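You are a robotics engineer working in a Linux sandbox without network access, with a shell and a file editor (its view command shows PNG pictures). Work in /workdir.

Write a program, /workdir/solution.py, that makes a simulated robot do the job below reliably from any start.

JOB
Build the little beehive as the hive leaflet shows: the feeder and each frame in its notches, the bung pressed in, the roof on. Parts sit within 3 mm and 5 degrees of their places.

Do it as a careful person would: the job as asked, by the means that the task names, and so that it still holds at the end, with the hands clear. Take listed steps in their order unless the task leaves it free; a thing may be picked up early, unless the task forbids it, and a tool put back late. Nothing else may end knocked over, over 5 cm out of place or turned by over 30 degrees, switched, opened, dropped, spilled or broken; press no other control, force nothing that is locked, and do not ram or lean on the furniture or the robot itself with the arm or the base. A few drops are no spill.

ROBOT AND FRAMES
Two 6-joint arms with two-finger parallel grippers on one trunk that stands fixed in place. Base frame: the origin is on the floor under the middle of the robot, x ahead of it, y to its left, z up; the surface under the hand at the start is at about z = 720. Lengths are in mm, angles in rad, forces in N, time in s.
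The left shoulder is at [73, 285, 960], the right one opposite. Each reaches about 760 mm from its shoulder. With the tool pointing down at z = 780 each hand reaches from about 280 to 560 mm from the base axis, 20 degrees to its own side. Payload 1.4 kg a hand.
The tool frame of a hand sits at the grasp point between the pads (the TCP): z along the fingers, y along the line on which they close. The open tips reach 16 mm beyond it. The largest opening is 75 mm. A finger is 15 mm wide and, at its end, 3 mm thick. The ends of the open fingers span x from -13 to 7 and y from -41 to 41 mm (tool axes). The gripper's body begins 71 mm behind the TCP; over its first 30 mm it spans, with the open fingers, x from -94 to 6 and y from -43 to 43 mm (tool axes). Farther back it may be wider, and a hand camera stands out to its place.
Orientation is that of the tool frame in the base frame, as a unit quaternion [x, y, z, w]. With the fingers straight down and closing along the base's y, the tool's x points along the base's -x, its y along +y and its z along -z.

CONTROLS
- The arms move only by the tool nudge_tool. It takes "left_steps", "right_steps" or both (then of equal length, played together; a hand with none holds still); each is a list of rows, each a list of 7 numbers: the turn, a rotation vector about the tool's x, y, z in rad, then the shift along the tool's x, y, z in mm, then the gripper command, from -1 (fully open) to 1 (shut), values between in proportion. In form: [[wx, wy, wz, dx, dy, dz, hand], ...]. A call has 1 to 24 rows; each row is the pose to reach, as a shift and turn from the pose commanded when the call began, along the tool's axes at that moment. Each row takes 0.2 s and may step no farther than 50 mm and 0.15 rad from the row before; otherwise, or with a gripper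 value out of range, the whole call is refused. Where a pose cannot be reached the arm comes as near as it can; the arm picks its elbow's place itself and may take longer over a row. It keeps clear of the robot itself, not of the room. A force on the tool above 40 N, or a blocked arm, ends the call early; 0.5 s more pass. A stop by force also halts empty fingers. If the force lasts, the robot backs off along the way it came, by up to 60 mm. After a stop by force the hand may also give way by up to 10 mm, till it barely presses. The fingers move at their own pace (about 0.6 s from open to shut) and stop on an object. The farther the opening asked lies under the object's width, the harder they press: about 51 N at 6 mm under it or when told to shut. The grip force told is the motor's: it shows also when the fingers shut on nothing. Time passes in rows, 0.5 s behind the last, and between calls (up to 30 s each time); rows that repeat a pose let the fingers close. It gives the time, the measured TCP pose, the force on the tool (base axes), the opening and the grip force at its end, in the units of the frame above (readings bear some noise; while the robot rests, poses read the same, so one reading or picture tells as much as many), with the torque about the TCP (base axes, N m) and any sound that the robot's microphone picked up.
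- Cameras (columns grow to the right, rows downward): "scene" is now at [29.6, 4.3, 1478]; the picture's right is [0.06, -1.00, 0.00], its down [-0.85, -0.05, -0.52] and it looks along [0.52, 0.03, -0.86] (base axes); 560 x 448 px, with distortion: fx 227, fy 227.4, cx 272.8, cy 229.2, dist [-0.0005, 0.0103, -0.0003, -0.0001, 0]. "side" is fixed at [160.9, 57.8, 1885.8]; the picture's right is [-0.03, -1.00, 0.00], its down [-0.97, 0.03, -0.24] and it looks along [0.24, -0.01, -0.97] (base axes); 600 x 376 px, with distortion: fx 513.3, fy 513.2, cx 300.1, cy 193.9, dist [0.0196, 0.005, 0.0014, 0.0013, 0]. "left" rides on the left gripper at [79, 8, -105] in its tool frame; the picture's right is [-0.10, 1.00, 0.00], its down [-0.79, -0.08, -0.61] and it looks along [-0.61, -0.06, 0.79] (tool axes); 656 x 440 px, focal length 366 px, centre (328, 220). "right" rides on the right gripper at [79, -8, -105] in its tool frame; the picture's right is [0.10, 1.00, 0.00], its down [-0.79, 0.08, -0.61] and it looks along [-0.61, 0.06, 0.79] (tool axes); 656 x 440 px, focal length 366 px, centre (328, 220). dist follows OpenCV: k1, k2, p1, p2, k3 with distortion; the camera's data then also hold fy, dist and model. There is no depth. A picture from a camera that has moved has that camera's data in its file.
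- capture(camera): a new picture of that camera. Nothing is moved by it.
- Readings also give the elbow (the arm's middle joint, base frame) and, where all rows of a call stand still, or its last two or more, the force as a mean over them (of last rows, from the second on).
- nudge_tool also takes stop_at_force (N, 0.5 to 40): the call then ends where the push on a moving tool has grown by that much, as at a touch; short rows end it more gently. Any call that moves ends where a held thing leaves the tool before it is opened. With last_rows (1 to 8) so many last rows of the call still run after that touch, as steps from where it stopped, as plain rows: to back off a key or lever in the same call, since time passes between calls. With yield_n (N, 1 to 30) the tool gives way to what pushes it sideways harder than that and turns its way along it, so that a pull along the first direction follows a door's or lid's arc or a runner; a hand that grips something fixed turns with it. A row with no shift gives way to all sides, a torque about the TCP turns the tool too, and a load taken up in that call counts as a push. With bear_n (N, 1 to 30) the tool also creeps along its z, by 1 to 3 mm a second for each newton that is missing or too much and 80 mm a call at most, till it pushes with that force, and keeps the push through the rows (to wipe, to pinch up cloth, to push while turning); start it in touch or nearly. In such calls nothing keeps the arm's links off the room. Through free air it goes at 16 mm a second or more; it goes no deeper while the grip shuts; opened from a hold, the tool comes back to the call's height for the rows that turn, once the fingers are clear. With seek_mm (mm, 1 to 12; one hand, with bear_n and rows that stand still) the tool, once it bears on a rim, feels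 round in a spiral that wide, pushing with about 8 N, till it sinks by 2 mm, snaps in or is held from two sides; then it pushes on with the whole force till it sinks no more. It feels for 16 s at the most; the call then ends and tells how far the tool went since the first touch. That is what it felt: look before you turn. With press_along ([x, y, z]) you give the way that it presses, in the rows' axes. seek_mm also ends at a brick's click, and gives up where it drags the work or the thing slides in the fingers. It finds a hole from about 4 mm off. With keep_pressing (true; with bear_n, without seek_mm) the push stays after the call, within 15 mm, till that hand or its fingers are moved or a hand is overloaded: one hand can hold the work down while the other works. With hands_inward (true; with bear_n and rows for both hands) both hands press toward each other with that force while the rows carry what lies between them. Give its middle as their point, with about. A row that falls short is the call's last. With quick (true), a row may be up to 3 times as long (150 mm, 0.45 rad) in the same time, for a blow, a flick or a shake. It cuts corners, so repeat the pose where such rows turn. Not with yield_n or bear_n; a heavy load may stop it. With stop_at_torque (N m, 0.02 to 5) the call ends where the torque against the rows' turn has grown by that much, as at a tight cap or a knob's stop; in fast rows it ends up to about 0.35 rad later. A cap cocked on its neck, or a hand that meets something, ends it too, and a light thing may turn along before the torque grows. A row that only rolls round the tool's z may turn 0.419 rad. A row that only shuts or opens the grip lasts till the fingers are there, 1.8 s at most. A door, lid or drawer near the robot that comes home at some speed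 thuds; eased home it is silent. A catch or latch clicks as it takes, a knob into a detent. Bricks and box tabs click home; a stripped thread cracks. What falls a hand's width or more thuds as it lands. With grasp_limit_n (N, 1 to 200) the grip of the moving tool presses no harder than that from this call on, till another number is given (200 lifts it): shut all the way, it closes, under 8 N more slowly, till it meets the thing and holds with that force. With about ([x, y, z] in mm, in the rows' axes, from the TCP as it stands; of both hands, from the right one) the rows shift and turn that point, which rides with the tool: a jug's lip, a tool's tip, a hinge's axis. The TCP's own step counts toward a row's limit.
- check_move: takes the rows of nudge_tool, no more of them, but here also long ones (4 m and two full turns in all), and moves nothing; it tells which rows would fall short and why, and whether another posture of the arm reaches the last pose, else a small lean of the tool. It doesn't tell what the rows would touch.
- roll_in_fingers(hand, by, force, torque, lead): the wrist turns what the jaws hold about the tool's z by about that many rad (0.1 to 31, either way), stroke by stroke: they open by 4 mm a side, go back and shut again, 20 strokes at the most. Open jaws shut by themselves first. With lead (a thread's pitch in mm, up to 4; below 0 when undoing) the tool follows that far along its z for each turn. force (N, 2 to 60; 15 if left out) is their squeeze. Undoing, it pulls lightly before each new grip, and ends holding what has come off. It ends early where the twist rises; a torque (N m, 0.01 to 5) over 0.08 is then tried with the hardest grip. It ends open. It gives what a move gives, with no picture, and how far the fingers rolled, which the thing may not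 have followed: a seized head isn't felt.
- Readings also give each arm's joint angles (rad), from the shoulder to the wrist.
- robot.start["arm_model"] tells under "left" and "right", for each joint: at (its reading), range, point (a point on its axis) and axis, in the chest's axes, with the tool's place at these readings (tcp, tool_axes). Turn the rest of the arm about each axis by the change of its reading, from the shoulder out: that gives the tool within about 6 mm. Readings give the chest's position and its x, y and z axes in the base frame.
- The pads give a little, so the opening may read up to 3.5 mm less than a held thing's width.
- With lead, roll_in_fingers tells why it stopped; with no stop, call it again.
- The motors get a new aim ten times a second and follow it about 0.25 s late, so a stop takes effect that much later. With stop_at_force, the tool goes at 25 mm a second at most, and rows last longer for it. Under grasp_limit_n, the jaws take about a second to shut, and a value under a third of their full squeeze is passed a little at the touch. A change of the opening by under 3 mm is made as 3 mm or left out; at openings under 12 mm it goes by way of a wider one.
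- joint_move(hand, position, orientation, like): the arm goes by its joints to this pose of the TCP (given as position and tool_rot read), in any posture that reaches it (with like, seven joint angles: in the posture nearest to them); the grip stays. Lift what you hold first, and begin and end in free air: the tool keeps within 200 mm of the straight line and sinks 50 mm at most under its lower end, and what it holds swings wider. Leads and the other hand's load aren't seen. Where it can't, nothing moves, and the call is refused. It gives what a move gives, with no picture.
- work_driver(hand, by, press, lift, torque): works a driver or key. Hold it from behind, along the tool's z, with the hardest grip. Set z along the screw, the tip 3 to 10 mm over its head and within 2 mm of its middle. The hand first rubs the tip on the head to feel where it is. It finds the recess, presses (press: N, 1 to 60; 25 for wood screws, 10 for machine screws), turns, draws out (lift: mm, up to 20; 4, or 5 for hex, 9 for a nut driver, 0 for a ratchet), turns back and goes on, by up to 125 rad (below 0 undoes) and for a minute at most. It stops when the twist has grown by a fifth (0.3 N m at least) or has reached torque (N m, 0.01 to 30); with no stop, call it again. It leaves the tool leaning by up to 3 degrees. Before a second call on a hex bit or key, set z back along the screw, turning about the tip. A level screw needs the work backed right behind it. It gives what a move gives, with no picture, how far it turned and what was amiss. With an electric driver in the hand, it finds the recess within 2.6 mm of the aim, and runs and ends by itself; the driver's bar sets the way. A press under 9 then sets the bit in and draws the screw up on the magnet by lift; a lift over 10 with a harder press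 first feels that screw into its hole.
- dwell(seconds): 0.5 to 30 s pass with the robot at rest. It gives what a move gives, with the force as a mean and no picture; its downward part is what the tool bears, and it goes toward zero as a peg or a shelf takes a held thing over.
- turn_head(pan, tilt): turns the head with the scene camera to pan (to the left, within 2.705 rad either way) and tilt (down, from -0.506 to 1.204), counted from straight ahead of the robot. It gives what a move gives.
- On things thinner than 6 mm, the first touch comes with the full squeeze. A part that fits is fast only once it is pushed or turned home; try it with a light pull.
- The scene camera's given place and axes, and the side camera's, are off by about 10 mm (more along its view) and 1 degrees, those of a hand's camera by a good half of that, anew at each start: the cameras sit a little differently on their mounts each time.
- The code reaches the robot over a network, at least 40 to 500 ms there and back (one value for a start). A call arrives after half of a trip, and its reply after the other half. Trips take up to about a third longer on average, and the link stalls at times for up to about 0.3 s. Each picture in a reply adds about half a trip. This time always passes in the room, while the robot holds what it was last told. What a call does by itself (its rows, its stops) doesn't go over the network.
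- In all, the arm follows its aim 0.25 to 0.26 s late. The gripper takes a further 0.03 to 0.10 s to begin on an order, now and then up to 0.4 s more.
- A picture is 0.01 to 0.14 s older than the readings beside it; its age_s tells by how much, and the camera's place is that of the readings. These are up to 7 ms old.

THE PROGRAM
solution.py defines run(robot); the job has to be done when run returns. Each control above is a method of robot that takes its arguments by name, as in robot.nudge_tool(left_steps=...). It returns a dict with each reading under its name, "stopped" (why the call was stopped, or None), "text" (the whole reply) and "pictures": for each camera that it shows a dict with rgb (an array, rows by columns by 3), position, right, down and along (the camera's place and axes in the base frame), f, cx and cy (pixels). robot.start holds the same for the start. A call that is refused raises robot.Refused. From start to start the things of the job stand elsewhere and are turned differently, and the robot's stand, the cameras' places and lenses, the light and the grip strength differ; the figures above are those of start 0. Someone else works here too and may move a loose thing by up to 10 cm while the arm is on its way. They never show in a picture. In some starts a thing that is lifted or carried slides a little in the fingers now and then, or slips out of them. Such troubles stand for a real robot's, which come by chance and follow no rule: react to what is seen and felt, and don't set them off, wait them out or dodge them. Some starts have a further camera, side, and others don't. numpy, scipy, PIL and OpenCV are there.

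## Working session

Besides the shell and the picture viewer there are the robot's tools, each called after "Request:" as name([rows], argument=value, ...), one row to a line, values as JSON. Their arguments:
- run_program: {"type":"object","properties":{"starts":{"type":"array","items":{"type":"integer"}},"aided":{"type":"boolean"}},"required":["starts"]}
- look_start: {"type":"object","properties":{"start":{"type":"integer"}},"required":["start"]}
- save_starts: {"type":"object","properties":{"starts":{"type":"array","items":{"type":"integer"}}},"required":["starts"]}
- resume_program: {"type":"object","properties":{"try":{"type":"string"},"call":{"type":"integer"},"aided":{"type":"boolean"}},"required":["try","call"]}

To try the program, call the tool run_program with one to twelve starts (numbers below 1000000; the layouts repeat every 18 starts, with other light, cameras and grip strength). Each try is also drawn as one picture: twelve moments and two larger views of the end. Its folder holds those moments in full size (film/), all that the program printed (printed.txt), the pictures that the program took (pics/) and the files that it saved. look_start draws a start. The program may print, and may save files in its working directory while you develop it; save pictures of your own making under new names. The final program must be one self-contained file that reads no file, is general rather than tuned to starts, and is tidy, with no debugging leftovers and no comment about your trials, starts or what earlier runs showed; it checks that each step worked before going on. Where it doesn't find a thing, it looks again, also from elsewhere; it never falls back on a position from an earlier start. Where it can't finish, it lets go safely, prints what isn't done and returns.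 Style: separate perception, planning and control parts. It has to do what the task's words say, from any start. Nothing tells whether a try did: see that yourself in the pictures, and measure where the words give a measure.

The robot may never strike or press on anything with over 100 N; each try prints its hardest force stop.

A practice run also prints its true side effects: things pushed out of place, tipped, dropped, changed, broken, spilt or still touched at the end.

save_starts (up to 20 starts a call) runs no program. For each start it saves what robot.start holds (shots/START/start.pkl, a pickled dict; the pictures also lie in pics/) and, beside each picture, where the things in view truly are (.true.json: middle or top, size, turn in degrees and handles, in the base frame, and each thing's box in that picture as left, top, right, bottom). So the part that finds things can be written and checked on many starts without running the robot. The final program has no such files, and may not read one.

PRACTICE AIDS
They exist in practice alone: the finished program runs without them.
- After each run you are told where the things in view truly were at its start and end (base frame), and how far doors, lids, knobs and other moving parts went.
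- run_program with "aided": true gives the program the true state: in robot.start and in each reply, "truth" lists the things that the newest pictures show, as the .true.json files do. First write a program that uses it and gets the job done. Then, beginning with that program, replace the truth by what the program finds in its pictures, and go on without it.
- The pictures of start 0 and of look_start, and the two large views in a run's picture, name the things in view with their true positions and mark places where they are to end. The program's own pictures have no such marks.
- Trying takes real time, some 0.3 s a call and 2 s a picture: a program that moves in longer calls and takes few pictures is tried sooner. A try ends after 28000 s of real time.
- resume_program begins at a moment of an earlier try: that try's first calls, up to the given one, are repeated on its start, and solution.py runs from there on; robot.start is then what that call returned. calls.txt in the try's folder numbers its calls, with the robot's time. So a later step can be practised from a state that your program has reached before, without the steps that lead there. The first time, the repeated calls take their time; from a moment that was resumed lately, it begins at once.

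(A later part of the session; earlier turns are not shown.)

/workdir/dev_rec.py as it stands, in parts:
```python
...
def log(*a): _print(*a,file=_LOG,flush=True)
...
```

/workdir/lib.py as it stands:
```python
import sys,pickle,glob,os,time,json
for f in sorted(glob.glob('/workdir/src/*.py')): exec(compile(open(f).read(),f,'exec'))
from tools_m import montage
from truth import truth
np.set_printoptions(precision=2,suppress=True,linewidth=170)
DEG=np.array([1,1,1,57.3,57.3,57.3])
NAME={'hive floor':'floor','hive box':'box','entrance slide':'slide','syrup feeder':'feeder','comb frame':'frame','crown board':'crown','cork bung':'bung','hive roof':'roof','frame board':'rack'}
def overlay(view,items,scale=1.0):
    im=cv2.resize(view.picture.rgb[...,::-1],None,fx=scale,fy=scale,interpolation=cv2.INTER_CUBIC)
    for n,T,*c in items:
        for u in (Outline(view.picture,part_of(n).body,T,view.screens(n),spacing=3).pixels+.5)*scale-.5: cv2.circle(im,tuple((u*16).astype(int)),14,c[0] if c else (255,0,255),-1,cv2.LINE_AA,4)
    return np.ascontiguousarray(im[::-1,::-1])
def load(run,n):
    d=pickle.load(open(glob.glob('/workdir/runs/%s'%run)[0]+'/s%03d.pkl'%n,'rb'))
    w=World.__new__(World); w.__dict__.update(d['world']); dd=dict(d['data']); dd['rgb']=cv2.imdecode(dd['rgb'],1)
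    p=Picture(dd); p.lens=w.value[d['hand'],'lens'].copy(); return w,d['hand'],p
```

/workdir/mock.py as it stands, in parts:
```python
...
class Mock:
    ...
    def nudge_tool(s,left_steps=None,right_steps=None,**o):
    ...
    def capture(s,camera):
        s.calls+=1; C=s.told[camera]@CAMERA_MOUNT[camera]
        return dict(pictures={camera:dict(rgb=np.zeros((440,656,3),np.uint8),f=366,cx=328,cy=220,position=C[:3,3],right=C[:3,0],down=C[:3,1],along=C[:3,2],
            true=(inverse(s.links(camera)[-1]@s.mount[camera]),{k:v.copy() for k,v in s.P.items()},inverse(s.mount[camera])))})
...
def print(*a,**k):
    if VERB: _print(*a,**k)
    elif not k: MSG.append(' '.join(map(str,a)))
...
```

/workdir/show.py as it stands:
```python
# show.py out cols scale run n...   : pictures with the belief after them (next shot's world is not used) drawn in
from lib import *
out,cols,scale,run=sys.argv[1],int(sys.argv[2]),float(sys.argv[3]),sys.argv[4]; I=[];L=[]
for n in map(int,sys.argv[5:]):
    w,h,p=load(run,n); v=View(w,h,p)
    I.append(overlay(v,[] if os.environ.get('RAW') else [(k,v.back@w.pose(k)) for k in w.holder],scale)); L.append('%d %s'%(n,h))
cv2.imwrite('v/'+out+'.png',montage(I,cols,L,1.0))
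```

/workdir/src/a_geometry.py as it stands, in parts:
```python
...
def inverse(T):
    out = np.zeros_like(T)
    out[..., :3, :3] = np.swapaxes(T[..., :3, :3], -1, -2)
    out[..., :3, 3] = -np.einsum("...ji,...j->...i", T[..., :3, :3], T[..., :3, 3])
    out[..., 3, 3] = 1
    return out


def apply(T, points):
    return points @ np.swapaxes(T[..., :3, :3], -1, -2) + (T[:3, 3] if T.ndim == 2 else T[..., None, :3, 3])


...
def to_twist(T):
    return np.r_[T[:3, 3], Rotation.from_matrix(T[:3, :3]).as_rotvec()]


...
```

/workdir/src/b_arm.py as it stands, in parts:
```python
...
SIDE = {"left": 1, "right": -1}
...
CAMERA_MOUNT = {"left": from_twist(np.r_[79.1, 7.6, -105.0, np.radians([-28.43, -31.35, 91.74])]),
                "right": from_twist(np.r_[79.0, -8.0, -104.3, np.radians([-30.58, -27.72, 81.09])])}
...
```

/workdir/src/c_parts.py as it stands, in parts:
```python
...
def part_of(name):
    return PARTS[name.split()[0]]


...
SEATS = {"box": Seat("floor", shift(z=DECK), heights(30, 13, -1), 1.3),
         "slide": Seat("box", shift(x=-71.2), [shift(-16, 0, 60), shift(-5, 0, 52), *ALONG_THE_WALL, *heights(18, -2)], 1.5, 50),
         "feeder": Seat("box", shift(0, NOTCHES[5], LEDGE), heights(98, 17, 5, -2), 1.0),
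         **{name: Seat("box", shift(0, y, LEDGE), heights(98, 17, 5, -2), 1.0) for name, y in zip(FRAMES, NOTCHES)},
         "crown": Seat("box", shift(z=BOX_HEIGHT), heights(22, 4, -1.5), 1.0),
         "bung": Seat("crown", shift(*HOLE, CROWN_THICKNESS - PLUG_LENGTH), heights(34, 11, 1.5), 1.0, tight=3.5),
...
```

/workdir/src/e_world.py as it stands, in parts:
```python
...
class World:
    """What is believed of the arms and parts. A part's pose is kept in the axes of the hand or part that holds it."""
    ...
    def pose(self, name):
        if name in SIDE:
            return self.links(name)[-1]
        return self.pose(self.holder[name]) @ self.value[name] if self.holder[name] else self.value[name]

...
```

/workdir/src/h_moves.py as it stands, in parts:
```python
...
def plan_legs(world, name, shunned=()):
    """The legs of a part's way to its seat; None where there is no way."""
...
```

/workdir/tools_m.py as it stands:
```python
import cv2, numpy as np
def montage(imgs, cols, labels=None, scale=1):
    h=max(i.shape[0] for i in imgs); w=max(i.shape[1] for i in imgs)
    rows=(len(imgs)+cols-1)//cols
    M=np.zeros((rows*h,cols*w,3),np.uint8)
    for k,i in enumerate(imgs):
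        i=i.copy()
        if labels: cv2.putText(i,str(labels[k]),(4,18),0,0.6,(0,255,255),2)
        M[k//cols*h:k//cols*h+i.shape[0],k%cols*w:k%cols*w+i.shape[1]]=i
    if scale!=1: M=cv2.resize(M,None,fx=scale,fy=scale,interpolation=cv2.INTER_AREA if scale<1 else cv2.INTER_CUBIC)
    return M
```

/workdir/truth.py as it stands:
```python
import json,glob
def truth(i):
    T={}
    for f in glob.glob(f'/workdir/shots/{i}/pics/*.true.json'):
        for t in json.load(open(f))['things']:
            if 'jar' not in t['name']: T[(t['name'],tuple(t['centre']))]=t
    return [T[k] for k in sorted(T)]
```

View /workdir/v/out.png

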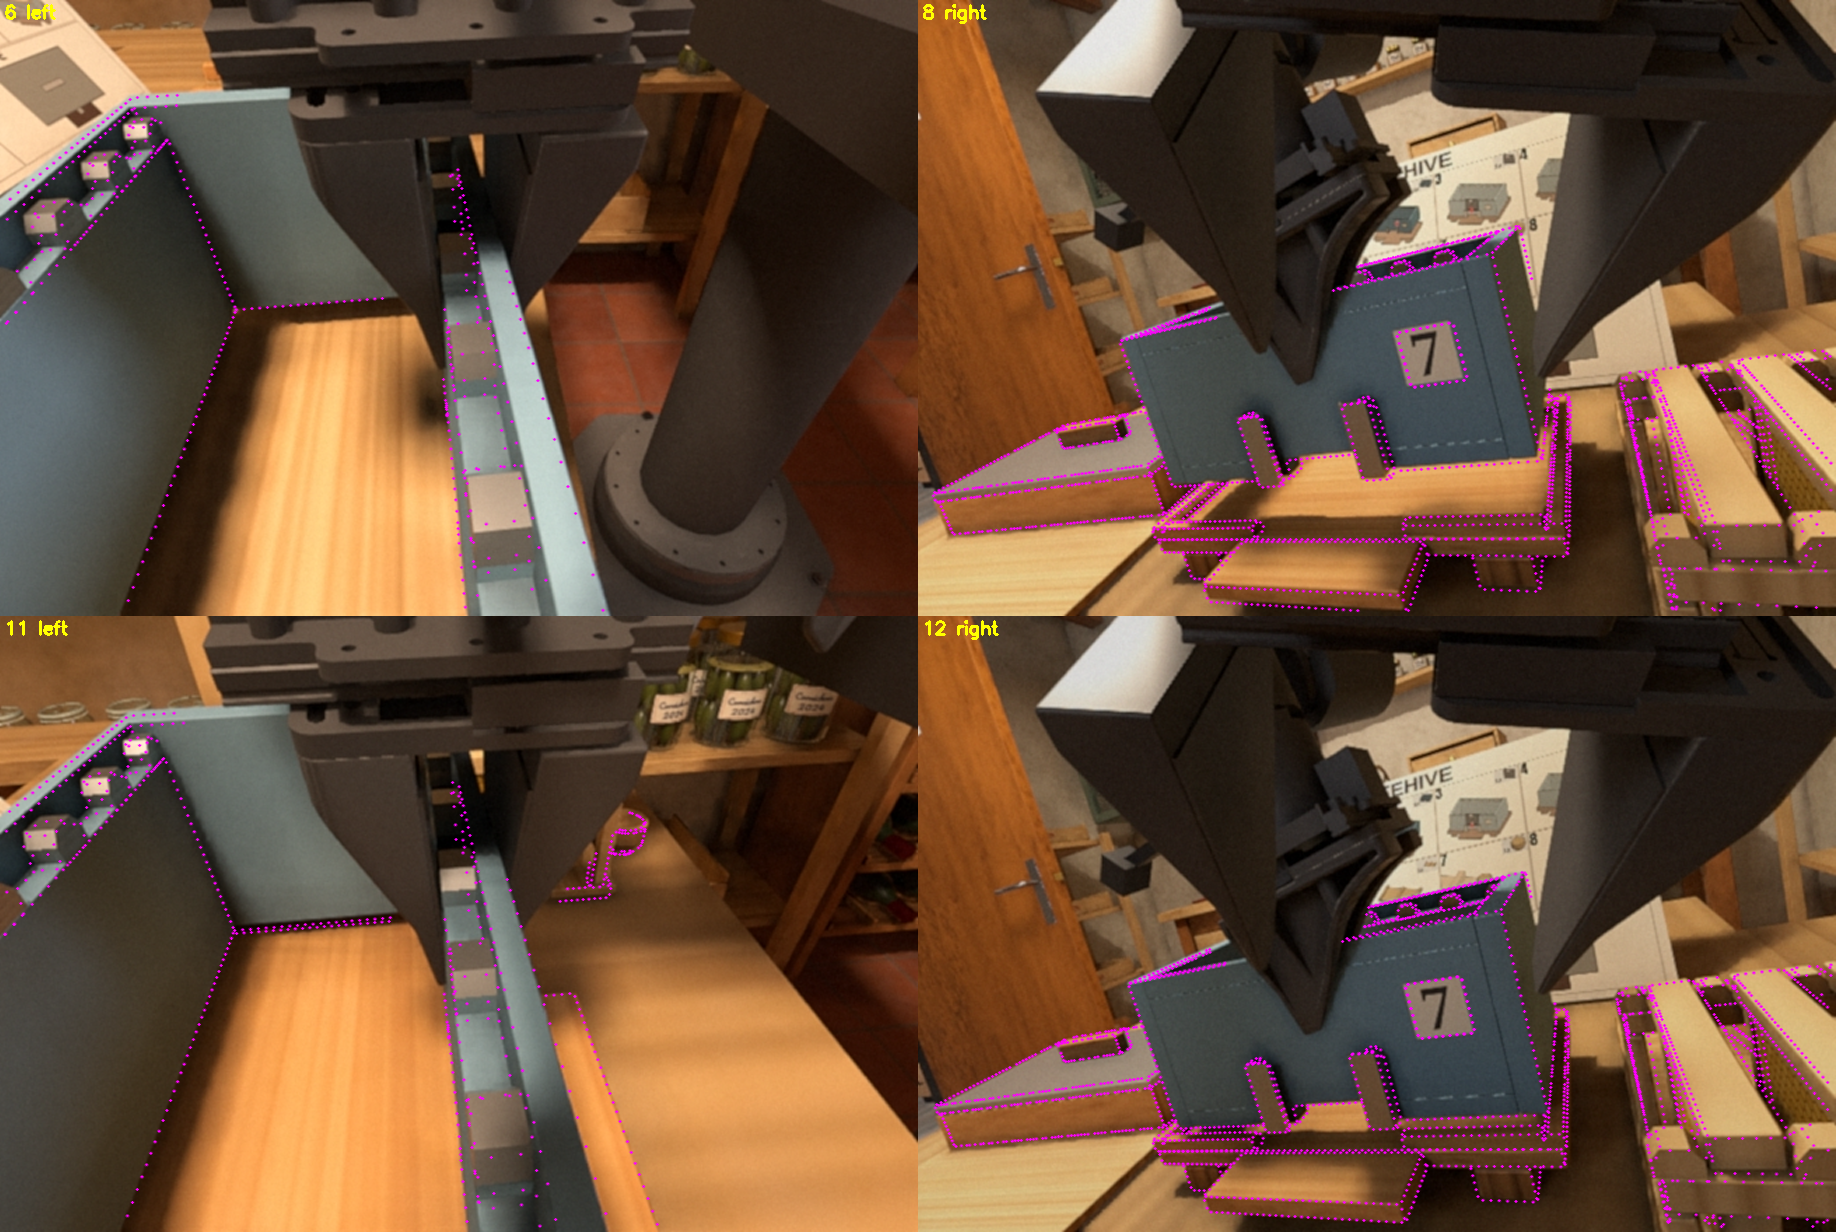

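```bash
cd /workdir && cat > cmp.py <<'E'
# cmp.py run names shots... : belief (before the shot) against the truth of aided runs
from lib import *
run=sys.argv[1]; names=sys.argv[2].split(',')
for n in map(int,sys.argv[3:]):
    d=pickle.load(open(glob.glob('/workdir/runs/%s'%run)[0]+'/s%03d.pkl'%n,'rb')); w=World.__new__(World); w.__dict__.update(d['world']); out=[]
    for k in names:
        T=w.pose(k); t=[t for t in d['truth'] if NAME.get(t['name'])==k.split()[0]]
        e=Rotation.from_matrix(T[:3,:3]).as_euler('xyz',degrees=True)
        out.append('%s %s %s true %s'%(k,apply(T,part_of(k).body.middle).round(1),e.round(1),[(x.get('middle'),x.get('turn',x.get('turned'))) for x in t]))
    print(n,d['hand'][0],' | '.join(out))
print(d['truth'][0])
E
python cmp.py 019_start2 box,floor 7 8 9 10 11 12 13 14 15 16 20 24 28 32 40 44; sed -n 20,60p runs/019_start2/trace.txt
```

```text
7 l box [560.   46.1 829.7] [-0.2  0.4 -0.1] true [(None, None)] | floor [544.9  50.3 739. ] [ 0.  0. -0.] true [(None, None)]
8 r box [562.1  46.  834.8] [-0.7 -0.2 -0.1] true [(None, None)] | floor [544.9  50.1 739. ] [ 0.   0.  -0.1] true [(None, None)]
9 l box [559.6  46.1 810.8] [ 0.1  0.3 -0. ] true [(None, None)] | floor [544.8  50.1 739. ] [0.  0.  0.1] true [(None, None)]
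10 r box [559.6  45.6 811. ] [ 0.1  0.3 -0.1] true [(None, None)] | floor [544.9  49.9 739. ] [0.  0.  0.2] true [(None, None)]
11 l box [558.5  46.2 813.6] [-0.1  0.2  0.2] true [(None, None)] | floor [545.   49.7 739. ] [0.  0.  0.1] true [(None, None)]
12 r box [558.5  45.  813.9] [-0.5  0.2  0. ] true [(None, None)] | floor [545.   49.5 739. ] [0.  0.  0.1] true [(None, None)]
13 l box [557.3  46.4 809.5] [ 0.   0.3 -0. ] true [(None, None)] | floor [544.9  49.5 739. ] [0.  0.  0.1] true [(None, None)]
14 r box [557.3  45.5 809.8] [-0.5  0.3 -0.1] true [(None, None)] | floor [545.   49.7 739. ] [0. 0. 0.] true [(None, None)]
15 l box [559.9  45.8 813.4] [-0.   0.3 -0.1] true [(None, None)] | floor [544.9  49.6 739. ] [0. 0. 0.] true [(None, None)]
16 r box [559.9  45.7 813.4] [-0.8  0.3 -0.1] true [(None, None)] | floor [545.   49.6 739. ] [0. 0. 0.] true [(None, None)]
20 r box [558.5  46.  810.5] [-0.6  0.2 -0.1] true [(None, None)] | floor [545.2  49.4 739. ] [0. 0. 0.] true [(None, None)]
24 r box [559.   45.6 814.1] [-0.7  0.2 -0.3] true [(None, None)] | floor [545.6  49.5 739. ] [0. 0. 0.] true [(None, None)]
28 r box [558.9  45.3 810.1] [-0.3  0.3  0. ] true [(None, None)] | floor [545.3  49.4 739. ] [0. 0. 0.] true [(None, None)]
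32 r box [557.6  46.9 810.9] [-0.3  0.5  0. ] true [(None, None)] | floor [545.6  49.6 739. ] [ 0.  0. -0.] true [(None, None)]
40 r box [559.9  45.8 811.5] [-0.5  0.3 -0.2] true [(None, None)] | floor [545.4  49.5 739. ] [ 0.   0.  -0.1] true [(None, None)]
44 l box [436.9 439.2 784.1] [   0.5   -0.3 -179.9] true [(None, None)] | floor [545.5  49.4 739. ] [ 0.  0. -0.] true [(None, None)]
{'name': 'hive box', 'centre': [443.0, 432.0, 782.0], 'size': [244.0, 142.0, 105.0], 'yaw': 90.0, 'tilt': 0, 'foot_top_z': [730.0, 835.0]}
28 l 2 t57.2 [505.   42.6 833. ] lead [12.1 -4.8 21.6] [-1.3 -4.1 -0.1] F [ 3.5 -1.7 -3.9] w 13.9 53.8 
31 l 1 t62.2 [508.4  40.7 838.4] lead [10.1 -3.8 18.4] [-1.1 -3.5  0. ] F [11.5 -6.4 -4. ] w 13.9 53.4 
32 l 1 t63.2 [502.7  40.5 834.8] lead [10.7 -3.9 16.8] [-0.8 -3.3  0.1] F [-0.9  1.3 -3.5] w 13.9 53.4 
33 l 1 t64.4 [506.5  40.8 837.5] lead [10.9 -2.6 14.9] [-0.9 -3.2 -0.2] F [10.8 -5.4 -2.4] w 13.9 54.0 
34 l 1 t65.4 [504.8  40.4 833. ] lead [12.  -4.1 20.1] [-1.1 -3.7 -0.1] F [ 1.3 -1.2 -4. ] w 13.9 54.3 
35 l 3 t66.9 [505.   41.4 831.2] lead [13.1 -3.9  8.6] [-0.4 -3.6  0.2] F [ 4. -2.  0.] w 13.9 54.0 
36 l 1 t68.0 [503.9  41.  836.4] lead [12.  -4.  16.6] [-0.5 -3.6 -0.1] F [-12.2   7.8  -5.3] w 13.9 53.9 
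39 l 1 t72.9 [507.6  41.6 840.8] lead [12. -3. 16.] [-0.6 -3.6 -0.3] F [ 5.6 -3.5 -3. ] w 13.9 54.1 
40 l 1 t73.9 [503.9  39.7 834.2] lead [10.3 -4.  12.5] [-0.8 -3.  -0.4] F [-3.4  1.2 -4.1] w 13.9 54.0 
41 l 1 t75.0 [506.5  40.7 836.3] lead [11.6 -3.4 16.3] [-1.1 -3.8 -0.3] F [ 8.8 -5.2 -4.1] w 13.9 54.0 
42 l 3 t76.6 [507.   39.6 831.2] lead [10.6 -3.3  7.1] [-0.4 -3.1 -0.3] F [ 3.7 -1.9  0.5] w 13.9 54.0 
43 l 1 t77.6 [503.3  41.6 833. ] lead [12.4 -3.7 15.2] [-0.5 -3.3 -0.3] F [-1.4  0.8 -3.6] w 13.9 53.8 
46 l 1 t82.4 [507.4  42.  841. ] lead [11.4 -2.5 12.3] [-0.6 -3.5 -0.3] F [ 6.3 -4.  -2.3] w 13.9 54.0 
47 l 1 t83.5 [505.1  40.5 832.3] lead [11.5 -4.1 16.1] [-1.  -3.3 -0.2] F [10.4 -5.2 -0.7] w 13.9 53.8 
48 l 1 t84.6 [503.8  41.3 831.4] lead [12.4 -1.4 14.7] [-0.6 -3.1 -0.1] F [-11.8   7.6  -4.7] w 13.9 54.0 
49 l 1 t85.7 [504.8  41.5 832.8] lead [14.4 -1.  20.7] [-0.7 -3.8 -0.1] F [-3.5  2.2 -4.4] w 13.9 54.2 
50 l 3 t87.2 [508.6  41.6 830.1] lead [11.4 -1.9  9.1] [-0.2 -3.2 -0. ] F [ 4.1 -1.5 -0.4] w 13.9 53.5 
51 l 2 t88.4 [505.8  42.  835.9] lead [12.1 -3.1 17.6] [-0.6 -3.7  0.1] F [-6.4  3.8 -4.8] w 13.9 54.1 
54 l 1 t93.5 [508.   43.2 835.2] lead [12.6 -3.  21.2] [-0.7 -3.9  0. ] F [ 3.3 -1.8 -4.1] w 13.9 54.4 
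55 l 1 t94.5 [505.2  42.6 836. ] lead [11.2 -4.7 17.4] [-0.6 -3.4 -0. ] F [ 6.9 -2.6 -3.3] w 13.9 54.0 
56 l 3 t95.9 [506.7  43.7 828.9] lead [11.7 -5.5  9. ] [-0.9 -3.5 -0.3] F [ 1.4  0.6 -2.3] w 13.9 53.9 
57 l 2 t97.2 [506.5  41.6 836.8] lead [11.1 -5.2 21.1] [-1.2 -3.9 -0.3] F [-4.7  2.2 -3.4] w 13.9 54.0 
60 l 1 t101.1 [507.6  41.3 836.5] lead [11.9 -3.  19.3] [-1.  -3.9  0. ] F [-4.5  3.9 -4.6] w 13.9 53.9 
61 l 1 t102.2 [506.9  41.3 834.6] lead [10.1 -5.2 20.5] [-1.1 -3.8 -0.1] F [ 2.9 -1.5 -4.3] w 13.9 53.6 
62 l 1 t103.3 [505.9  41.4 835. ] lead [10.  -4.8 20.4] [-1.  -3.8 -0.4] F [ 2.5 -0.6 -4. ] w 13.9 54.2 
63 l 3 t104.8 [506.4  42.1 830.6] lead [10.9 -5.5  9.7] [-0.4 -3.4 -0.4] F [-6.8  4.1 -1.9] w 13.9 54.2 
64 l 1 t105.8 [504.2  41.9 833.8] lead [10.6 -5.  17.9] [-0.4 -3.5 -0.3] F [ 7.8 -4.3 -3.5] w 13.9 53.6 
67 l 1 t110.4 [507.   42.3 837.8] lead [10.7 -3.3 16.7] [-0.5 -3.5 -0.4] F [-7.7  4.  -4.3] w 13.9 54.1 
68 l 1 t111.4 [505.4  39.6 835.8] lead [ 9.7 -4.5 15.3] [-0.5 -3.1 -0.3] F [ 5.4 -3.5 -1.7] w 13.9 54.2 
69 l 1 t112.6 [505.8  40.8 836.6] lead [10.6 -1.7 14.6] [-0.6 -3.1  0. ] F [10.1 -5.8 -2.5] w 13.9 53.7 
70 l 3 t114.0 [508.3  39.7 831.1] lead [ 9.3 -2.7  8. ] [-0.3 -3.  -0.3] F [ 2.9 -1.7 -0.4] w 13.9 54.1 
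71 l 1 t115.0 [505.5  40.6 832.7] lead [10.2 -2.9 18. ] [-0.2 -3.  -0.2] F [ 5.4 -3.7 -5. ] w 13.9 53.6 
74 l 1 t119.2 [505.3  42.5 839.9] lead [12.  -3.1 15.1] [-0.5 -3.3 -0.2] F [-2.7  2.9 -3.7] w 13.9 54.2 
75 l 1 t120.5 [506.3  39.  836.7] lead [10.4 -3.7 13.7] [-0.9 -3.1 -0.3] F [-11.2   7.   -5. ] w 13.9 53.7 
76 l 1 t121.8 [506.8  42.5 834. ] lead [11.1 -4.5 19.9] [-1.  -3.7 -0.3] F [11.8 -7.  -3.8] w 13.9 54.4 
77 l 1 t122.9 [504.7  40.4 833.9] lead [10.8 -4.6 20.8] [-0.9 -3.7 -0.1] F [ 1.5  0.2 -3.8] w 13.9 53.8 
78 l 3 t124.5 [505.5  41.5 831.8] lead [12.1 -4.2  7.9] [-0.5 -3.2 -0.4] F [10.3 -5.9 -0.1] w 13.9 54.1 
79 l 1 t125.5 [504.4  41.8 836.4] lead [11.  -4.5 15.2] [-0.5 -3.3 -0.1] F [-6.3  4.1 -3.6] w 13.9 54.1 
82 l 1 t129.8 [507.5  40.7 839. ] lead [10.1 -1.6 15.5] [-0.5 -3.1  0. ] F [12.1 -6.3 -3.5] w 13.9 54.3 
83 l 1 t130.9 [505.8  41.  835.9] lead [10.1 -4.  14.2] [-0.9 -3.2 -0.2] F [-3.   1.9 -2.6] w 13.9 54.1 
84 l 3 t132.3 [506.9  40.2 831.4] lead [10.7 -3.2  8.1] [-0.6 -3.2 -0.2] F [ 5.9 -2.8  2. ] w 13.9 53.9 
```

```bash
cd /workdir && export OMP_NUM_THREADS=1 OPENBLAS_NUM_THREADS=1 && cat > v/t.py <<'E'
from lib import *
w,h,p=load('019_start2',6)
print(w.pose('floor').round(3)); print(w.pose('box').round(3)); print(w.holder)
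L=plan_legs(w,'box'); print(L[0].end.T.round(3)); print(L[0].end.clear.round(3))
for n in (7,9,11,13):
    w,h,p=load('019_start2',n); print(n, to_twist(inverse(w.pose('floor')@SEATS['box'].place)@w.pose('box'))*DEG, np.linalg.det(w.pose('floor')[:3,:3]))
E
cp v/t.py t_.py; python t_.py; sed -n '/did not go/,$p' runs/019_start2/log.txt | grep -v '^shot\|  see' | tail -32 | cut -c1-150
```

```text
[[  1.    -0.     0.   563.79]
 [  0.     1.    -0.    50.34]
 [ -0.     0.     1.   720.  ]
 [  0.     0.     0.     1.  ]]
[[  0.99  -0.1    0.01 425.24]
 [  0.1    0.99  -0.   356.98]
 [ -0.01   0.     1.   744.41]
 [  0.     0.     0.     1.  ]]
{'floor': None, 'rack': None, 'box': 'left', 'roof': None, 'crown': None, 'feeder': None, 'slide': None, 'bung': None, 'frame 1': 'rack', 'frame 2': 'rack', 'frame 3': 'rack', 'frame 4': 'rack', 'frame 5': 'rack'}
[[  1.    -0.     0.   563.8 ]
 [  0.     1.    -0.    50.33]
 [ -0.     0.     1.   750.  ]
 [  0.     0.     0.     1.  ]]
[[  1.    -0.     0.   563.8 ]
 [  0.     1.    -0.    50.33]
 [ -0.     0.     1.   780.  ]
 [  0.     0.     0.     1.  ]]
7 [-0.29 -4.39 27.2  -0.21  0.39 -0.14] 1.0000000000000002
9 [-0.56 -3.97  8.28  0.08  0.33 -0.18] 1.0
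11 [-1.73 -3.62 11.08 -0.11  0.2   0.04] 0.9999999999999996
13 [-2.89 -3.11  7.01  0.02  0.3  -0.1 ] 0.9999999999999993
  bear 0.0 [504.5  51.4 825.8] [-5.4, 4.3, -0.8] call 205
  fingers left 42 41.8 0.1 [1.5, -0.4, -0.2]
  misfit box [1.2 0. ] sd [0.3 0.4 0.3 0.1 0.1 0.2] [-0.   1.  29.2]
  misfit box [1.2 0. ] sd [0.3 0.4 0.3 0.1 0.1 0.2] [-0.   1.  29.2]
  misfit box [1.2 0. ] sd [0.3 0.4 0.3 0.1 0.1 0.2] [-0.   1.  29.2]
Traceback (most recent call last):
  File "solution.py", line 2556, in run
    try: _run(_Rec(robot))
         ~~~~^^^^^^^^^^^^^
  File "solution.py", line 2489, in run
    left = builder.build()
  File "solution.py", line 2473, in build
    while left and self.fit(left[0]):
                   ~~~~~~~~^^^^^^^^^
  File "solution.py", line 2464, in fit
    if not self.keep_at(lambda: self.advance(name)):
           ~~~~~~~~~~~~^^^^^^^^^^^^^^^^^^^^^^^^^^^^
  File "solution.py", line 2454, in keep_at
    if step():
       ~~~~^^
  File "solution.py", line 2464, in <lambda>
    if not self.keep_at(lambda: self.advance(name)):
                                ~~~~~~~~~~~~^^^^^^
  File "solution.py", line 2374, in advance
    legs = plan_legs(world, name, handler.failed_grasps[name])
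  File "solution.py", line 2545, in plan_legs
    L=_pl(w,n,*a,**k); log('PLAN',n,L and ['%s%s w%d t%d a%d @%s'%(l.hand[0],'~'*l.end.in_air,l.grasp.width,tilt_of(l.end.T@l.grasp.T@DOWN),l.grasp.as
  File "solution.py", line 1592, in plan_legs
    seat = SEATS[name]
           ~~~~~^^^^^^
KeyError: 'slide'
```

```bash
cd /workdir && export OMP_NUM_THREADS=1 OPENBLAS_NUM_THREADS=1 && cat > t_.py <<'E'
from lib import *
import re
for run in ('019_start2','019_start0','019_start5','019_start11','019_start17','019_start15'):
    C=pickle.load(open('runs/%s/calls.pkl'%run,'rb')); out={}
    for l in open('runs/%s/log.txt'%run):
        m=re.match(r'shot (\d+) (\w+) call (\d+)',l)
        if m:
            n,h,c=int(m[1]),m[2],int(m[3]); w,h,p=load(run,n); M=[x for x in C if x[1]==h and x[0]<c][-1][3]
            out.setdefault(h,[]).append(to_twist(inverse(M)@p.told_pose@inverse(CAMERA_MOUNT[h]))*DEG)
    for h in out: print(run,h,np.median(out[h],0),np.std(out[h],0))
E
python t_.py
```

```text
019_start2 right [ 2.29 -0.02  0.5   0.1   0.26 -0.01] [0.94 0.21 0.38 0.06 0.12 0.03]
019_start2 left [-3.19 -0.18  3.4   0.1  -0.02  0.06] [0.63 0.34 0.46 0.07 0.09 0.09]
019_start0 right [ 0.44 -0.05  0.17  0.11  0.03  0.  ] [0.54 0.34 0.21 0.06 0.08 0.09]
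019_start0 left [-0.6  -0.35  0.23  0.03 -0.08  0.  ] [0.66 0.5  0.3  0.05 0.07 0.09]
019_start5 right [ 0.69 -0.68 -0.06  0.02  0.07  0.07] [0.7  0.45 0.25 0.05 0.1  0.04]
019_start5 left [ 0.42  0.31 -0.27  0.02  0.03  0.02] [0.64 0.61 0.38 0.09 0.07 0.1 ]
019_start11 right [ 0.65 -0.   -0.11 -0.04  0.05  0.01] [0.21 0.75 0.21 0.11 0.06 0.07]
019_start11 left [ 0.87  0.38 -0.42  0.    0.01 -0.03] [0.3  0.32 0.53 0.06 0.06 0.02]
019_start17 right [0.54 0.11 0.3  0.02 0.1  0.06] [0.64 0.68 0.57 0.1  0.09 0.1 ]
019_start17 left [ 0.44  0.36  0.29 -0.    0.07  0.  ] [0.59 0.61 0.45 0.07 0.09 0.05]
019_start15 right [ 0.45  0.78  0.49 -0.1   0.06 -0.07] [0.24 0.26 0.33 0.05 0.02 0.12]
019_start15 left [-0.65 -0.17  0.02  0.03 -0.02 -0.02] [0.56 0.29 0.22 0.04 0.07 0.09]
```

```bash
cd /workdir && export OMP_NUM_THREADS=1 OPENBLAS_NUM_THREADS=1 && cat > t_.py <<'E'
from lib import *
for f in sorted(glob.glob('shots/*/start.pkl'),key=lambda f:int(f.split('/')[1])):
    s=pickle.load(open(f,'rb')); o=[]
    for h in SIDE:
        M=pose(s[h+'_position'],Rotation.from_quat(s[h+'_tool_rot']).as_matrix()); d=s['pictures'][h]
        P=pose(d['position'],Rotation.from_matrix(np.array([d['right'],d['down'],d['along']]).T).as_matrix())
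        o.append(to_twist(inverse(M)@P@inverse(CAMERA_MOUNT[h]))*DEG); o.append(d['f'])
    print(f.split('/')[1],*o)
print(s.keys()); print(s['left_position'],s['left_tool_rot'],s['pictures']['left']['position'],s['pictures']['left']['right'])
E
python t_.py; grep -n -i "capture" -A3 runs/019_start2/calls.txt | head -12; ls runs/019_start2 | head -30
```

```text
0 [-0.3  -0.82 -0.22  0.09 -0.04  0.04] 366.1 [-0.25  0.32 -0.01  0.07  0.02  0.05] 366.1
1 [ 0.63  0.01 -0.34 -0.03  0.09 -0.02] 366.1 [-0.19  0.24  0.01 -0.02 -0.01 -0.05] 366.1
2 [-2.48 -0.88  3.36  0.08  0.06  0.03] 366.1 [-0.03  0.29  0.38  0.02  0.04  0.07] 366.1
3 [ 0.7  -0.98 -0.03  0.15  0.03  0.04] 366.1 [-0.14 -0.13  0.48  0.06  0.09  0.03] 366.1
4 [-0.03 -1.24 -0.22  0.13  0.08  0.1 ] 366.1 [0.26 0.62 0.53 0.02 0.04 0.06] 366.1
5 [ 0.63  0.62 -0.22  0.01  0.12  0.03] 366.1 [ 0.5  -0.29  0.66  0.08  0.08  0.08] 366.1
6 [-0.22  0.01  0.06 -0.02 -0.03 -0.02] 366.1 [ 0.11  0.52  0.16  0.01 -0.02 -0.05] 366.1
7 [ 0.69 -0.2  -0.09 -0.11  0.03  0.04] 366.1 [-0.1   0.1   0.32 -0.07 -0.    0.05] 366.1
8 [ 0.53  0.39 -0.36  0.11 -0.11  0.08] 366.1 [-0.23 -0.17  0.15  0.04 -0.09  0.03] 366.1
9 [ 0.11 -0.62 -0.23  0.06 -0.01  0.04] 366.1 [-0.12  0.7   0.33  0.02 -0.06 -0.  ] 366.1
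10 [-0.81  0.24  0.35 -0.    0.1   0.03] 366.1 [ 0.76  0.18  0.34 -0.03  0.08  0.11] 366.1
11 [ 0.41  0.81 -0.11 -0.02 -0.01 -0.03] 366.1 [ 0.26 -0.17 -0.02  0.06 -0.06 -0.06] 366.1
12 [ 0.41  0.87 -0.11 -0.05  0.07 -0.04] 366.1 [ 0.25 -0.32  0.35 -0.03  0.02 -0.13] 366.1
13 [ 1.01 -0.33 -0.16 -0.04  0.07 -0.02] 366.1 [-0.03  0.07  0.49  0.05  0.03 -0.04] 366.1
14 [ 1.59  0.4   0.84 -0.18 -0.   -0.  ] 366.1 [ 0.02  0.2   0.14 -0.05 -0.04 -0.03] 366.1
15 [ 0.32 -0.29 -0.34 -0.01 -0.04 -0.09] 366.1 [-0.24  0.58  0.16 -0.08 -0.06  0.06] 366.1
16 [-0.3  -0.5  -0.43 -0.03 -0.08 -0.06] 366.1 [ 0.36  0.56  0.17  0.04  0.04 -0.05] 366.1
17 [ 0.33 -0.66 -0.02  0.06  0.02  0.02] 366.1 [ 0.08  0.3  -0.01  0.06  0.07  0.08] 366.1
18 [ 0.49 -0.11 -0.13 -0.02 -0.05  0.04] 366.1 [ 0.04  0.38 -0.01 -0.05 -0.02 -0.02] 366.1
19 [ 1.09  0.15 -0.58 -0.05  0.06 -0.02] 366.1 [-0.34  0.13  0.25 -0.07  0.02 -0.05] 366.1
20 [-0.38 -0.59 -0.26 -0.03  0.02  0.05] 366.1 [ 0.57  0.66  0.48 -0.02  0.04 -0.05] 366.1
21 [ 1.17  0.53 -0.25  0.09  0.02 -0.05] 366.1 [ 0.31 -0.26  0.45  0.01  0.1  -0.09] 366.1
22 [ 0.48  0.41 -0.06  0.09 -0.09 -0.01] 366.1 [-0.03 -0.03 -0.08  0.07 -0.07 -0.1 ] 366.1
23 [-0.55  0.34 -0.25 -0.03  0.03  0.1 ] 366.1 [ 0.97  0.41  0.01  0.07  0.04 -0.01] 366.1
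24 [ 0.96 -0.65 -0.4  -0.   -0.06  0.08] 366.1 [-0.25 -0.16  0.51  0.12  0.01  0.07] 366.1
25 [-0.99  0.24 -0.23 -0.11 -0.04 -0.05] 366.1 [ 0.48  0.83  0.11 -0.05 -0.04 -0.06] 366.1
26 [ 2.61  0.39  1.29 -0.06 -0.07 -0.1 ] 366.1 [ 0.16  0.04  0.05  0.04  0.04 -0.11] 366.1
27 [ 0.36  0.94 -0.01 -0.1  -0.02 -0.06] 366.1 [ 0.57  0.12  0.26 -0.03  0.1  -0.1 ] 366.1
28 [-0.02 -0.88 -0.04  0.15 -0.02  0.06] 366.1 [ 0.03  0.07  0.34  0.2  -0.03  0.06] 366.1
29 [ 0.92  0.89 -0.05 -0.03 -0.01 -0.  ] 366.1 [ 0.42 -0.33  0.26 -0.01  0.04  0.11] 366.1
30 [-0.07  1.06 -0.07 -0.05  0.03 -0.02] 366.1 [ 0.5   0.2   0.27  0.    0.07 -0.08] 366.1
31 [ 0.48  0.87 -0.    0.05 -0.13 -0.16] 366.1 [ 0.18 -0.06  0.33  0.01 -0.09 -0.08] 366.1
32 [ 0.5  -0.43  0.13 -0.2   0.06 -0.04] 366.1 [-0.25  0.3   0.09 -0.03  0.03 -0.06] 366.1
33 [ 0.33 -0.38 -0.2   0.01 -0.01  0.01] 366.1 [-0.47  0.42  0.23 -0.07 -0.04  0.03] 366.1
34 [ 0.56 -0.71 -0.45  0.11 -0.02 -0.08] 366.1 [-0.49  0.24  0.04  0.01 -0.04 -0.07] 366.1
35 [-0.17 -0.21 -0.09  0.    0.03  0.02] 366.1 [ 0.52  0.23 -0.31 -0.02 -0.07  0.07] 366.1
dict_keys(['stopped', 'text', 't', 'left_position', 'left_tool_rot', 'left_force', 'left_wrist_torque', 'left_width', 'left_grasp_force', 'left_joint angles', 'left_elbow', 'right_position', 'right_tool_rot', 'right_force', 'right_wrist_torque', 'right_width', 'right_grasp_force', 'right_joint angles', 'right_elbow', 'chest position', 'chest axes', 'head pan, tilt', 'pictures', 'arm_model'])
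[268.0, 59.5, 951.7] [0.0, 1.0, 0.003, 0.003] [ 188.5   66.3 1056.4] [0.1  1.   0.01]
4:4 9.2 s capture
5-5 13.9 s nudge_tool
6:6 14.2 s capture
7-7 17.3 s nudge_tool
8-8 21.4 s nudge_tool
9:9 21.8 s capture
10-10 25.7 s nudge_tool
11:11 26.1 s capture
12-12 28.7 s nudge_tool
13:13 29.0 s capture
14-14 31.1 s nudge_tool
15-15 32.7 s nudge_tool
calls.pkl
calls.txt
film
film.png
log.txt
pics
printed.txt
s001.pkl
s002.pkl
s003.pkl
s004.pkl
s005.pkl
s006.pkl
s007.pkl
s008.pkl
s009.pkl
s010.pkl
s011.pkl
s012.pkl
s013.pkl
s014.pkl
s015.pkl
s016.pkl
s017.pkl
s018.pkl
s019.pkl
s020.pkl
s021.pkl
s022.pkl
s023.pkl
```

```bash
cd /workdir && export OMP_NUM_THREADS=1 OPENBLAS_NUM_THREADS=1 && cat > t_.py <<'E'
from lib import *
import re
for run in ('019_start2','019_start5'):
    C=pickle.load(open('runs/%s/calls.pkl'%run,'rb')); out={}; seen=set()
    for l in open('runs/%s/log.txt'%run):
        m=re.match(r'shot (\d+) (\w+) call (\d+)',l)
        if m:
            n,h,c=int(m[1]),m[2],int(m[3]); w,h,p=load(run,n); x=[x for x in C if x[1]==h and x[0]<c][-1]; M=x[3]
            if n>14 and n<38 and run=='019_start2': continue
            T=p.told_pose@inverse(CAMERA_MOUNT[h])
            print(run,n,h[0],x[0],c,M[:3,3].round(),x[4],'tool',to_twist(inverse(M)@T)*DEG,'base',T[:3,3]-M[:3,3], 'w',w.width[h])
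E
python t_.py; cat runs/019_start2/pics/*left*.json | head -c 700
```

```text
019_start2 1 r 3 4 [415.  -4. 985.] None tool [0.1  0.39 0.51 0.04 0.   0.03] base [ 0.16  0.57 -0.27] w 75.0
019_start2 2 r 5 6 [ 328. -235.  995.] None tool [0.46 0.53 0.02 0.02 0.08 0.03] base [-0.42  0.54 -0.16] w 75.0
019_start2 3 l 8 9 [ 309.  141. 1022.] None tool [-3.15  0.38  3.4   0.06 -0.12  0.04] base [ 2.86 -2.32 -2.85] w 75.0
019_start2 4 l 10 11 [336. 366. 990.] None tool [-3.19 -0.24  2.97  0.07 -0.02  0.08] base [ 1.46 -1.8  -3.7 ] w 75.0
019_start2 5 l 12 13 [369. 366. 850.] None tool [-3.17 -0.33  3.5   0.2   0.03 -0.02] base [-0.06 -3.91 -2.67] w 42.0
019_start2 6 l 19 20 [369. 351. 820.] box tool [-3.63 -0.25  3.34  0.18 -0.    0.23] base [ 0.13 -4.32 -2.39] w 13.9
019_start2 7 l 23 25 [510.  45. 857.] box tool [-3.97 -0.89  3.95  0.13 -0.07  0.25] base [-0.96 -4.81 -2.84] w 13.9
019_start2 8 r 24 26 [384. -69. 888.] None tool [ 0.92 -0.16  0.07  0.11  0.16 -0.01] base [-0.64 -0.09 -0.68] w 75.0
019_start2 9 l 28 29 [505.  43. 833.] box tool [-3.37  0.13  2.96  0.18 -0.03  0.09] base [ 0.06 -3.97 -2.1 ] w 13.9
019_start2 10 r 24 30 [384. -69. 888.] None tool [ 1.28 -0.18  0.15  0.11  0.21 -0.01] base [-0.87 -0.05 -0.97] w 75.0
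019_start2 11 l 36 37 [504.  41. 836.] box tool [-3.13  0.46  2.79 -0.02 -0.04  0.1 ] base [ 0.4  -3.71 -1.96] w 13.9
019_start2 12 r 24 38 [384. -69. 888.] None tool [ 2.01 -0.04  0.61  0.11  0.27 -0.02] base [-1.21  0.28 -1.69] w 75.0
019_start2 13 l 43 44 [503.  42. 833.] box tool [-2.95 -0.19  3.65  0.16  0.03  0.06] base [-0.26 -3.72 -2.85] w 13.9
019_start2 14 r 24 45 [384. -69. 888.] None tool [ 2.39 -0.    0.57  0.11  0.31 -0.02] base [-1.54  0.31 -1.89] w 75.0
019_start2 38 r 90 133 [386. -66. 890.] None tool [ 2.24 -0.02  0.54  0.03  0.25 -0.02] base [-1.47  0.27 -1.76] w 75.0
019_start2 39 l 138 139 [506.  42. 835.] box tool [-3.49 -0.39  3.84  0.09 -0.02  0.09] base [-0.47 -4.05 -3.22] w 13.9
019_start2 40 r 90 140 [386. -66. 890.] None tool [ 2.33 -0.06  0.63  0.03  0.27 -0.01] base [-1.47  0.27 -1.9 ] w 75.0
019_start2 41 l 144 145 [504.  43. 834.] box tool [-3.25 -0.13  3.32  0.13  0.04  0.05] base [-0.19 -3.72 -2.77] w 13.9
019_start2 42 r 90 146 [386. -66. 890.] None tool [2.68 0.11 0.67 0.03 0.26 0.  ] base [-1.76  0.45 -2.08] w 75.0
019_start2 43 l 158 159 [496. 435. 823.] box tool [-1.97 -0.63  2.91  0.01 -0.16  0.18] base [ 0.68  2.26 -2.68] w 13.9
019_start2 44 l 167 168 [498. 410. 857.] None tool [-2.02 -0.18  2.35 -0.06 -0.03  0.12] base [ 0.23  2.76 -1.4 ] w 41.8
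019_start2 45 l 175 176 [498. 436. 821.] box tool [-2.11 -0.54  3.05 -0.01 -0.07  0.08] base [ 0.53  3.1  -2.02] w 13.9
019_start2 46 l 179 181 [504.  45. 854.] box tool [-3.42  0.16  3.23  0.05 -0.01  0.05] base [ 0.05 -4.48 -1.44] w 13.9
019_start2 47 r 180 182 [383. -66. 888.] None tool [1.44 0.2  0.33 0.08 0.06 0.05] base [-0.99  0.37 -1.06] w 75.0
019_start2 48 l 184 185 [505.  41. 842.] box tool [-3.3   0.08  3.27  0.14 -0.02  0.11] base [ 0.02 -4.4  -1.5 ] w 13.9
019_start2 49 r 180 186 [383. -66. 888.] None tool [ 2.67 -0.51  1.2   0.19  0.31  0.07] base [-1.29  0.13 -2.67] w 75.0
019_start2 50 l 189 190 [505.  42. 839.] box tool [-3.27 -0.25  3.68  0.13  0.02 -0.03] base [-0.31 -4.54 -1.88] w 13.9
019_start2 51 r 180 191 [383. -66. 888.] None tool [ 2.79 -0.37  1.21  0.18  0.33  0.06] base [-1.41  0.26 -2.7 ] w 75.0
019_start2 52 l 196 197 [503.  42. 836.] box tool [-1.23  0.3   2.39  0.    0.37 -0.25] base [ 0.27 -2.15 -1.61] w 13.9
019_start2 53 r 180 198 [383. -66. 888.] None tool [ 2.97 -0.27  1.3   0.17  0.35  0.06] base [-1.54  0.4  -2.84] w 75.0
019_start2 54 l 202 203 [505.  47. 826.] box tool [-3.59 -0.06  3.64  0.14  0.04 -0.06] base [-0.07 -4.79 -1.79] w 13.9
019_start2 55 r 180 204 [383. -66. 888.] None tool [ 3.15 -0.27  1.33  0.16  0.37  0.06] base [-1.65  0.42 -2.97] w 75.0
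019_start2 56 l 207 208 [506.  68. 874.] None tool [-3.21 -0.13  3.69  0.13 -0.05  0.05] base [-0.13 -4.45 -2.04] w 41.8
019_start2 57 r 180 209 [383. -66. 888.] None tool [ 3.25 -0.15  1.34  0.16  0.39  0.06] base [-1.76  0.53 -3.  ] w 75.0
019_start5 1 r 3 4 [357. -93. 966.] None tool [ 0.77 -0.02  0.21 -0.05  0.14 -0.  ] base [-0.61 -0.37 -0.36] w 74.9
019_start5 2 r 5 6 [ 308. -239.  999.] None tool [ 0.69 -0.12  0.06  0.01  0.02  0.05] base [-0.63  0.05 -0.31] w 74.9
019_start5 3 l 8 9 [356.  93. 966.] None tool [0.72 0.18 0.53 0.03 0.1  0.  ] base [-0.44  0.46 -0.66] w 74.9
019_start5 4 l 10 11 [281. 333. 998.] None tool [-0.31  0.63 -0.39 -0.25  0.    0.08] base [-0.63  0.51 -0.03] w 74.9
019_start5 5 l 13 14 [335. 357. 855.] None tool [ 0.48 -0.56 -0.18  0.05 -0.06  0.03] base [-0.54  0.52  0.11] w 42.1
019_start5 6 l 20 21 [337. 348. 823.] box tool [ 0.76 -0.51 -0.18  0.01 -0.08  0.07] base [-0.48  0.79  0.03] w 13.7
019_start5 7 l 23 26 [453.   5. 851.] box tool [ 0.64 -0.49 -0.34  0.08  0.02  0.13] base [-0.47  0.71  0.23] w 13.7
019_start5 8 r 25 27 [361. -88. 801.] None tool [ 1.14 -0.21 -0.18  0.    0.09  0.07] base [-0.65 -0.58 -0.79] w 74.9
019_start5 9 l 29 30 [458.   3. 841.] box tool [ 0.83 -0.55 -0.28  0.05  0.06 -0.  ] base [-0.53  0.88  0.12] w 13.7
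019_start5 10 r 25 31 [361. -88. 801.] None tool [ 1.4  -0.36 -0.21  0.02  0.13  0.07] base [-0.74 -0.8  -0.97] w 74.9
019_start5 11 l 37 38 [456.   5. 825.] box tool [ 2.34  0.84 -0.7  -0.02 -0.02 -0.2 ] base [0.89 2.41 0.19] w 13.7
019_start5 12 r 25 39 [361. -88. 801.] None tool [ 1.84 -0.68 -0.33  0.04  0.2   0.09] base [-0.91 -1.25 -1.24] w 74.9
019_start5 13 l 42 43 [457.  18. 881.] None tool [ 1.22 -0.53 -0.48  0.17 -0.   -0.04] base [-0.5   1.3   0.23] w 41.8
019_start5 14 r 25 44 [361. -88. 801.] None tool [ 2.16 -0.77 -0.43  0.05  0.24  0.08] base [-1.11 -1.46 -1.44] w 74.9
019_start5 15 r 48 49 [ 373. -521.  799.] None tool [-0.22  0.12  0.1   0.11 -0.01  0.01] base [ 0.05 -0.26 -0.04] w 74.9
019_start5 16 r 53 54 [ 369. -534.  765.] slide tool [-0.04 -0.07  0.25  0.08 -0.08  0.11] base [-0.09 -0.08 -0.23] w 65.2
019_start5 17 r 56 57 [ 394.  -20. 1038.] slide tool [ 1.31 -0.97 -0.48  0.13  0.26  0.15] base [-1.38  0.31 -0.94] w 65.2
019_start5 18 l 58 59 [ 365.   59. 1030.] None tool [-0.3   0.02 -0.74 -0.   -0.04 -0.15] base [-0.48  0.64  0.04] w 35.6
019_start5 19 l 64 67 [ 375.    6. 1022.] slide tool [ 0.35  0.44 -0.9   0.11  0.05 -0.12] base [0.1  0.96 0.44] w 17.3
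019_start5 20 l 72 74 [413.   2. 875.] slide tool [ 0.15  0.76  0.14  0.02  0.12 -0.03] base [ 0.09  0.76 -0.16] w 16.9
019_start5 21 r 73 75 [404. -92. 898.] None tool [ 0.09 -0.86 -0.14 -0.01 -0.03  0.05] base [-0.36 -0.6  -0.54] w 74.9
019_start5 22 l 76 77 [426.   3. 867.] slide tool [ 0.25  0.77 -0.27  0.02  0.07  0.12] base [-0.33  0.78 -0.14] w 16.9
019_start5 23 r 73 78 [404. -92. 898.] None tool [ 0.2  -1.   -0.06  0.   -0.01  0.06] base [-0.49 -0.59 -0.67] w 74.9
019_start5 24 l 83 84 [429.   2. 813.] slide tool [ 0.25  0.53 -0.1  -0.07  0.05  0.03] base [-0.16  0.54 -0.19] w 16.9
019_start5 25 r 73 85 [404. -92. 898.] None tool [ 0.49 -1.13  0.13  0.02  0.04  0.09] base [-0.79 -0.44 -0.85] w 74.9
019_start5 26 l 88 89 [376.   2. 827.] None tool [ 0.26  1.26  0.3  -0.02  0.16  0.08] base [ 0.21  1.27 -0.3 ] w 36.0
019_start5 27 r 73 90 [404. -92. 898.] None tool [ 0.65 -1.22  0.3   0.03  0.07  0.1 ] base [-0.95 -0.32 -1.  ] w 74.9
{"position": [249.5, 84.0, 1052.9], "right": [0.0976, 0.9952, 0.0045], "down": [0.7866, -0.0799, 0.6122], "along": [0.6097, -0.0562, -0.7907], "f": 366.1, "cx": 328.0, "cy": 220.0, "age_s": 0.073}{"position": [235.9, 188.8, 1114.3], "right": [0.6399, -0.3477, 0.6853], "down": [-0.5179, -0.8539, 0.0502], "along": [0.5677, -0.3871, -0.7265], "f": 366.1, "cx": 328.0, "cy": 220.0, "age_s": 0.098}{"position": [293.3, 396.9, 1106.1], "right": [0.9372, -0.0023, 0.3487], "down": [-0.0914, -0.9666, 0.2394], "along": [0.3366, -0.2563, -0.9061], "f": 366.1, "cx": 328.0, "cy": 220.0, "age_s": 0.087}{"position": [370.2, 463.7, 931.2], "right": [0.9999, -0.0132, 0.0006], "down": [-0.0088, -0.6287, 0.7776]
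```

```bash
cd /workdir && export OMP_NUM_THREADS=1 OPENBLAS_NUM_THREADS=1 && python show.py out 2 1.4 019_start11 15 16; cp runs/019_start11/film.png v/film.png; ls runs/019_start11/film; cat > solution.py <<'E'
def run(robot):
    r=robot.capture(camera='left'); print(r.keys()); print(r['text'][:900])
    for k in range(3):
        r=robot.nudge_tool(left_steps=[[0,0,0,0,0,-10*(k==0),-1]]); print(r['left_position'],r['left_tool_rot'],list(r['pictures']))
        r=robot.capture(camera='left'); print(r.get('left_position'),r.get('left_tool_rot'),r['pictures']['left']['position'])
E
```

```text
00_0s.png
01_12s.png
02_26s.png
03_39s.png
04_51s.png
05_68s.png
06_81s.png
07_95s.png
08_107s.png
09_120s.png
10_137s.png
11_145s.png
```

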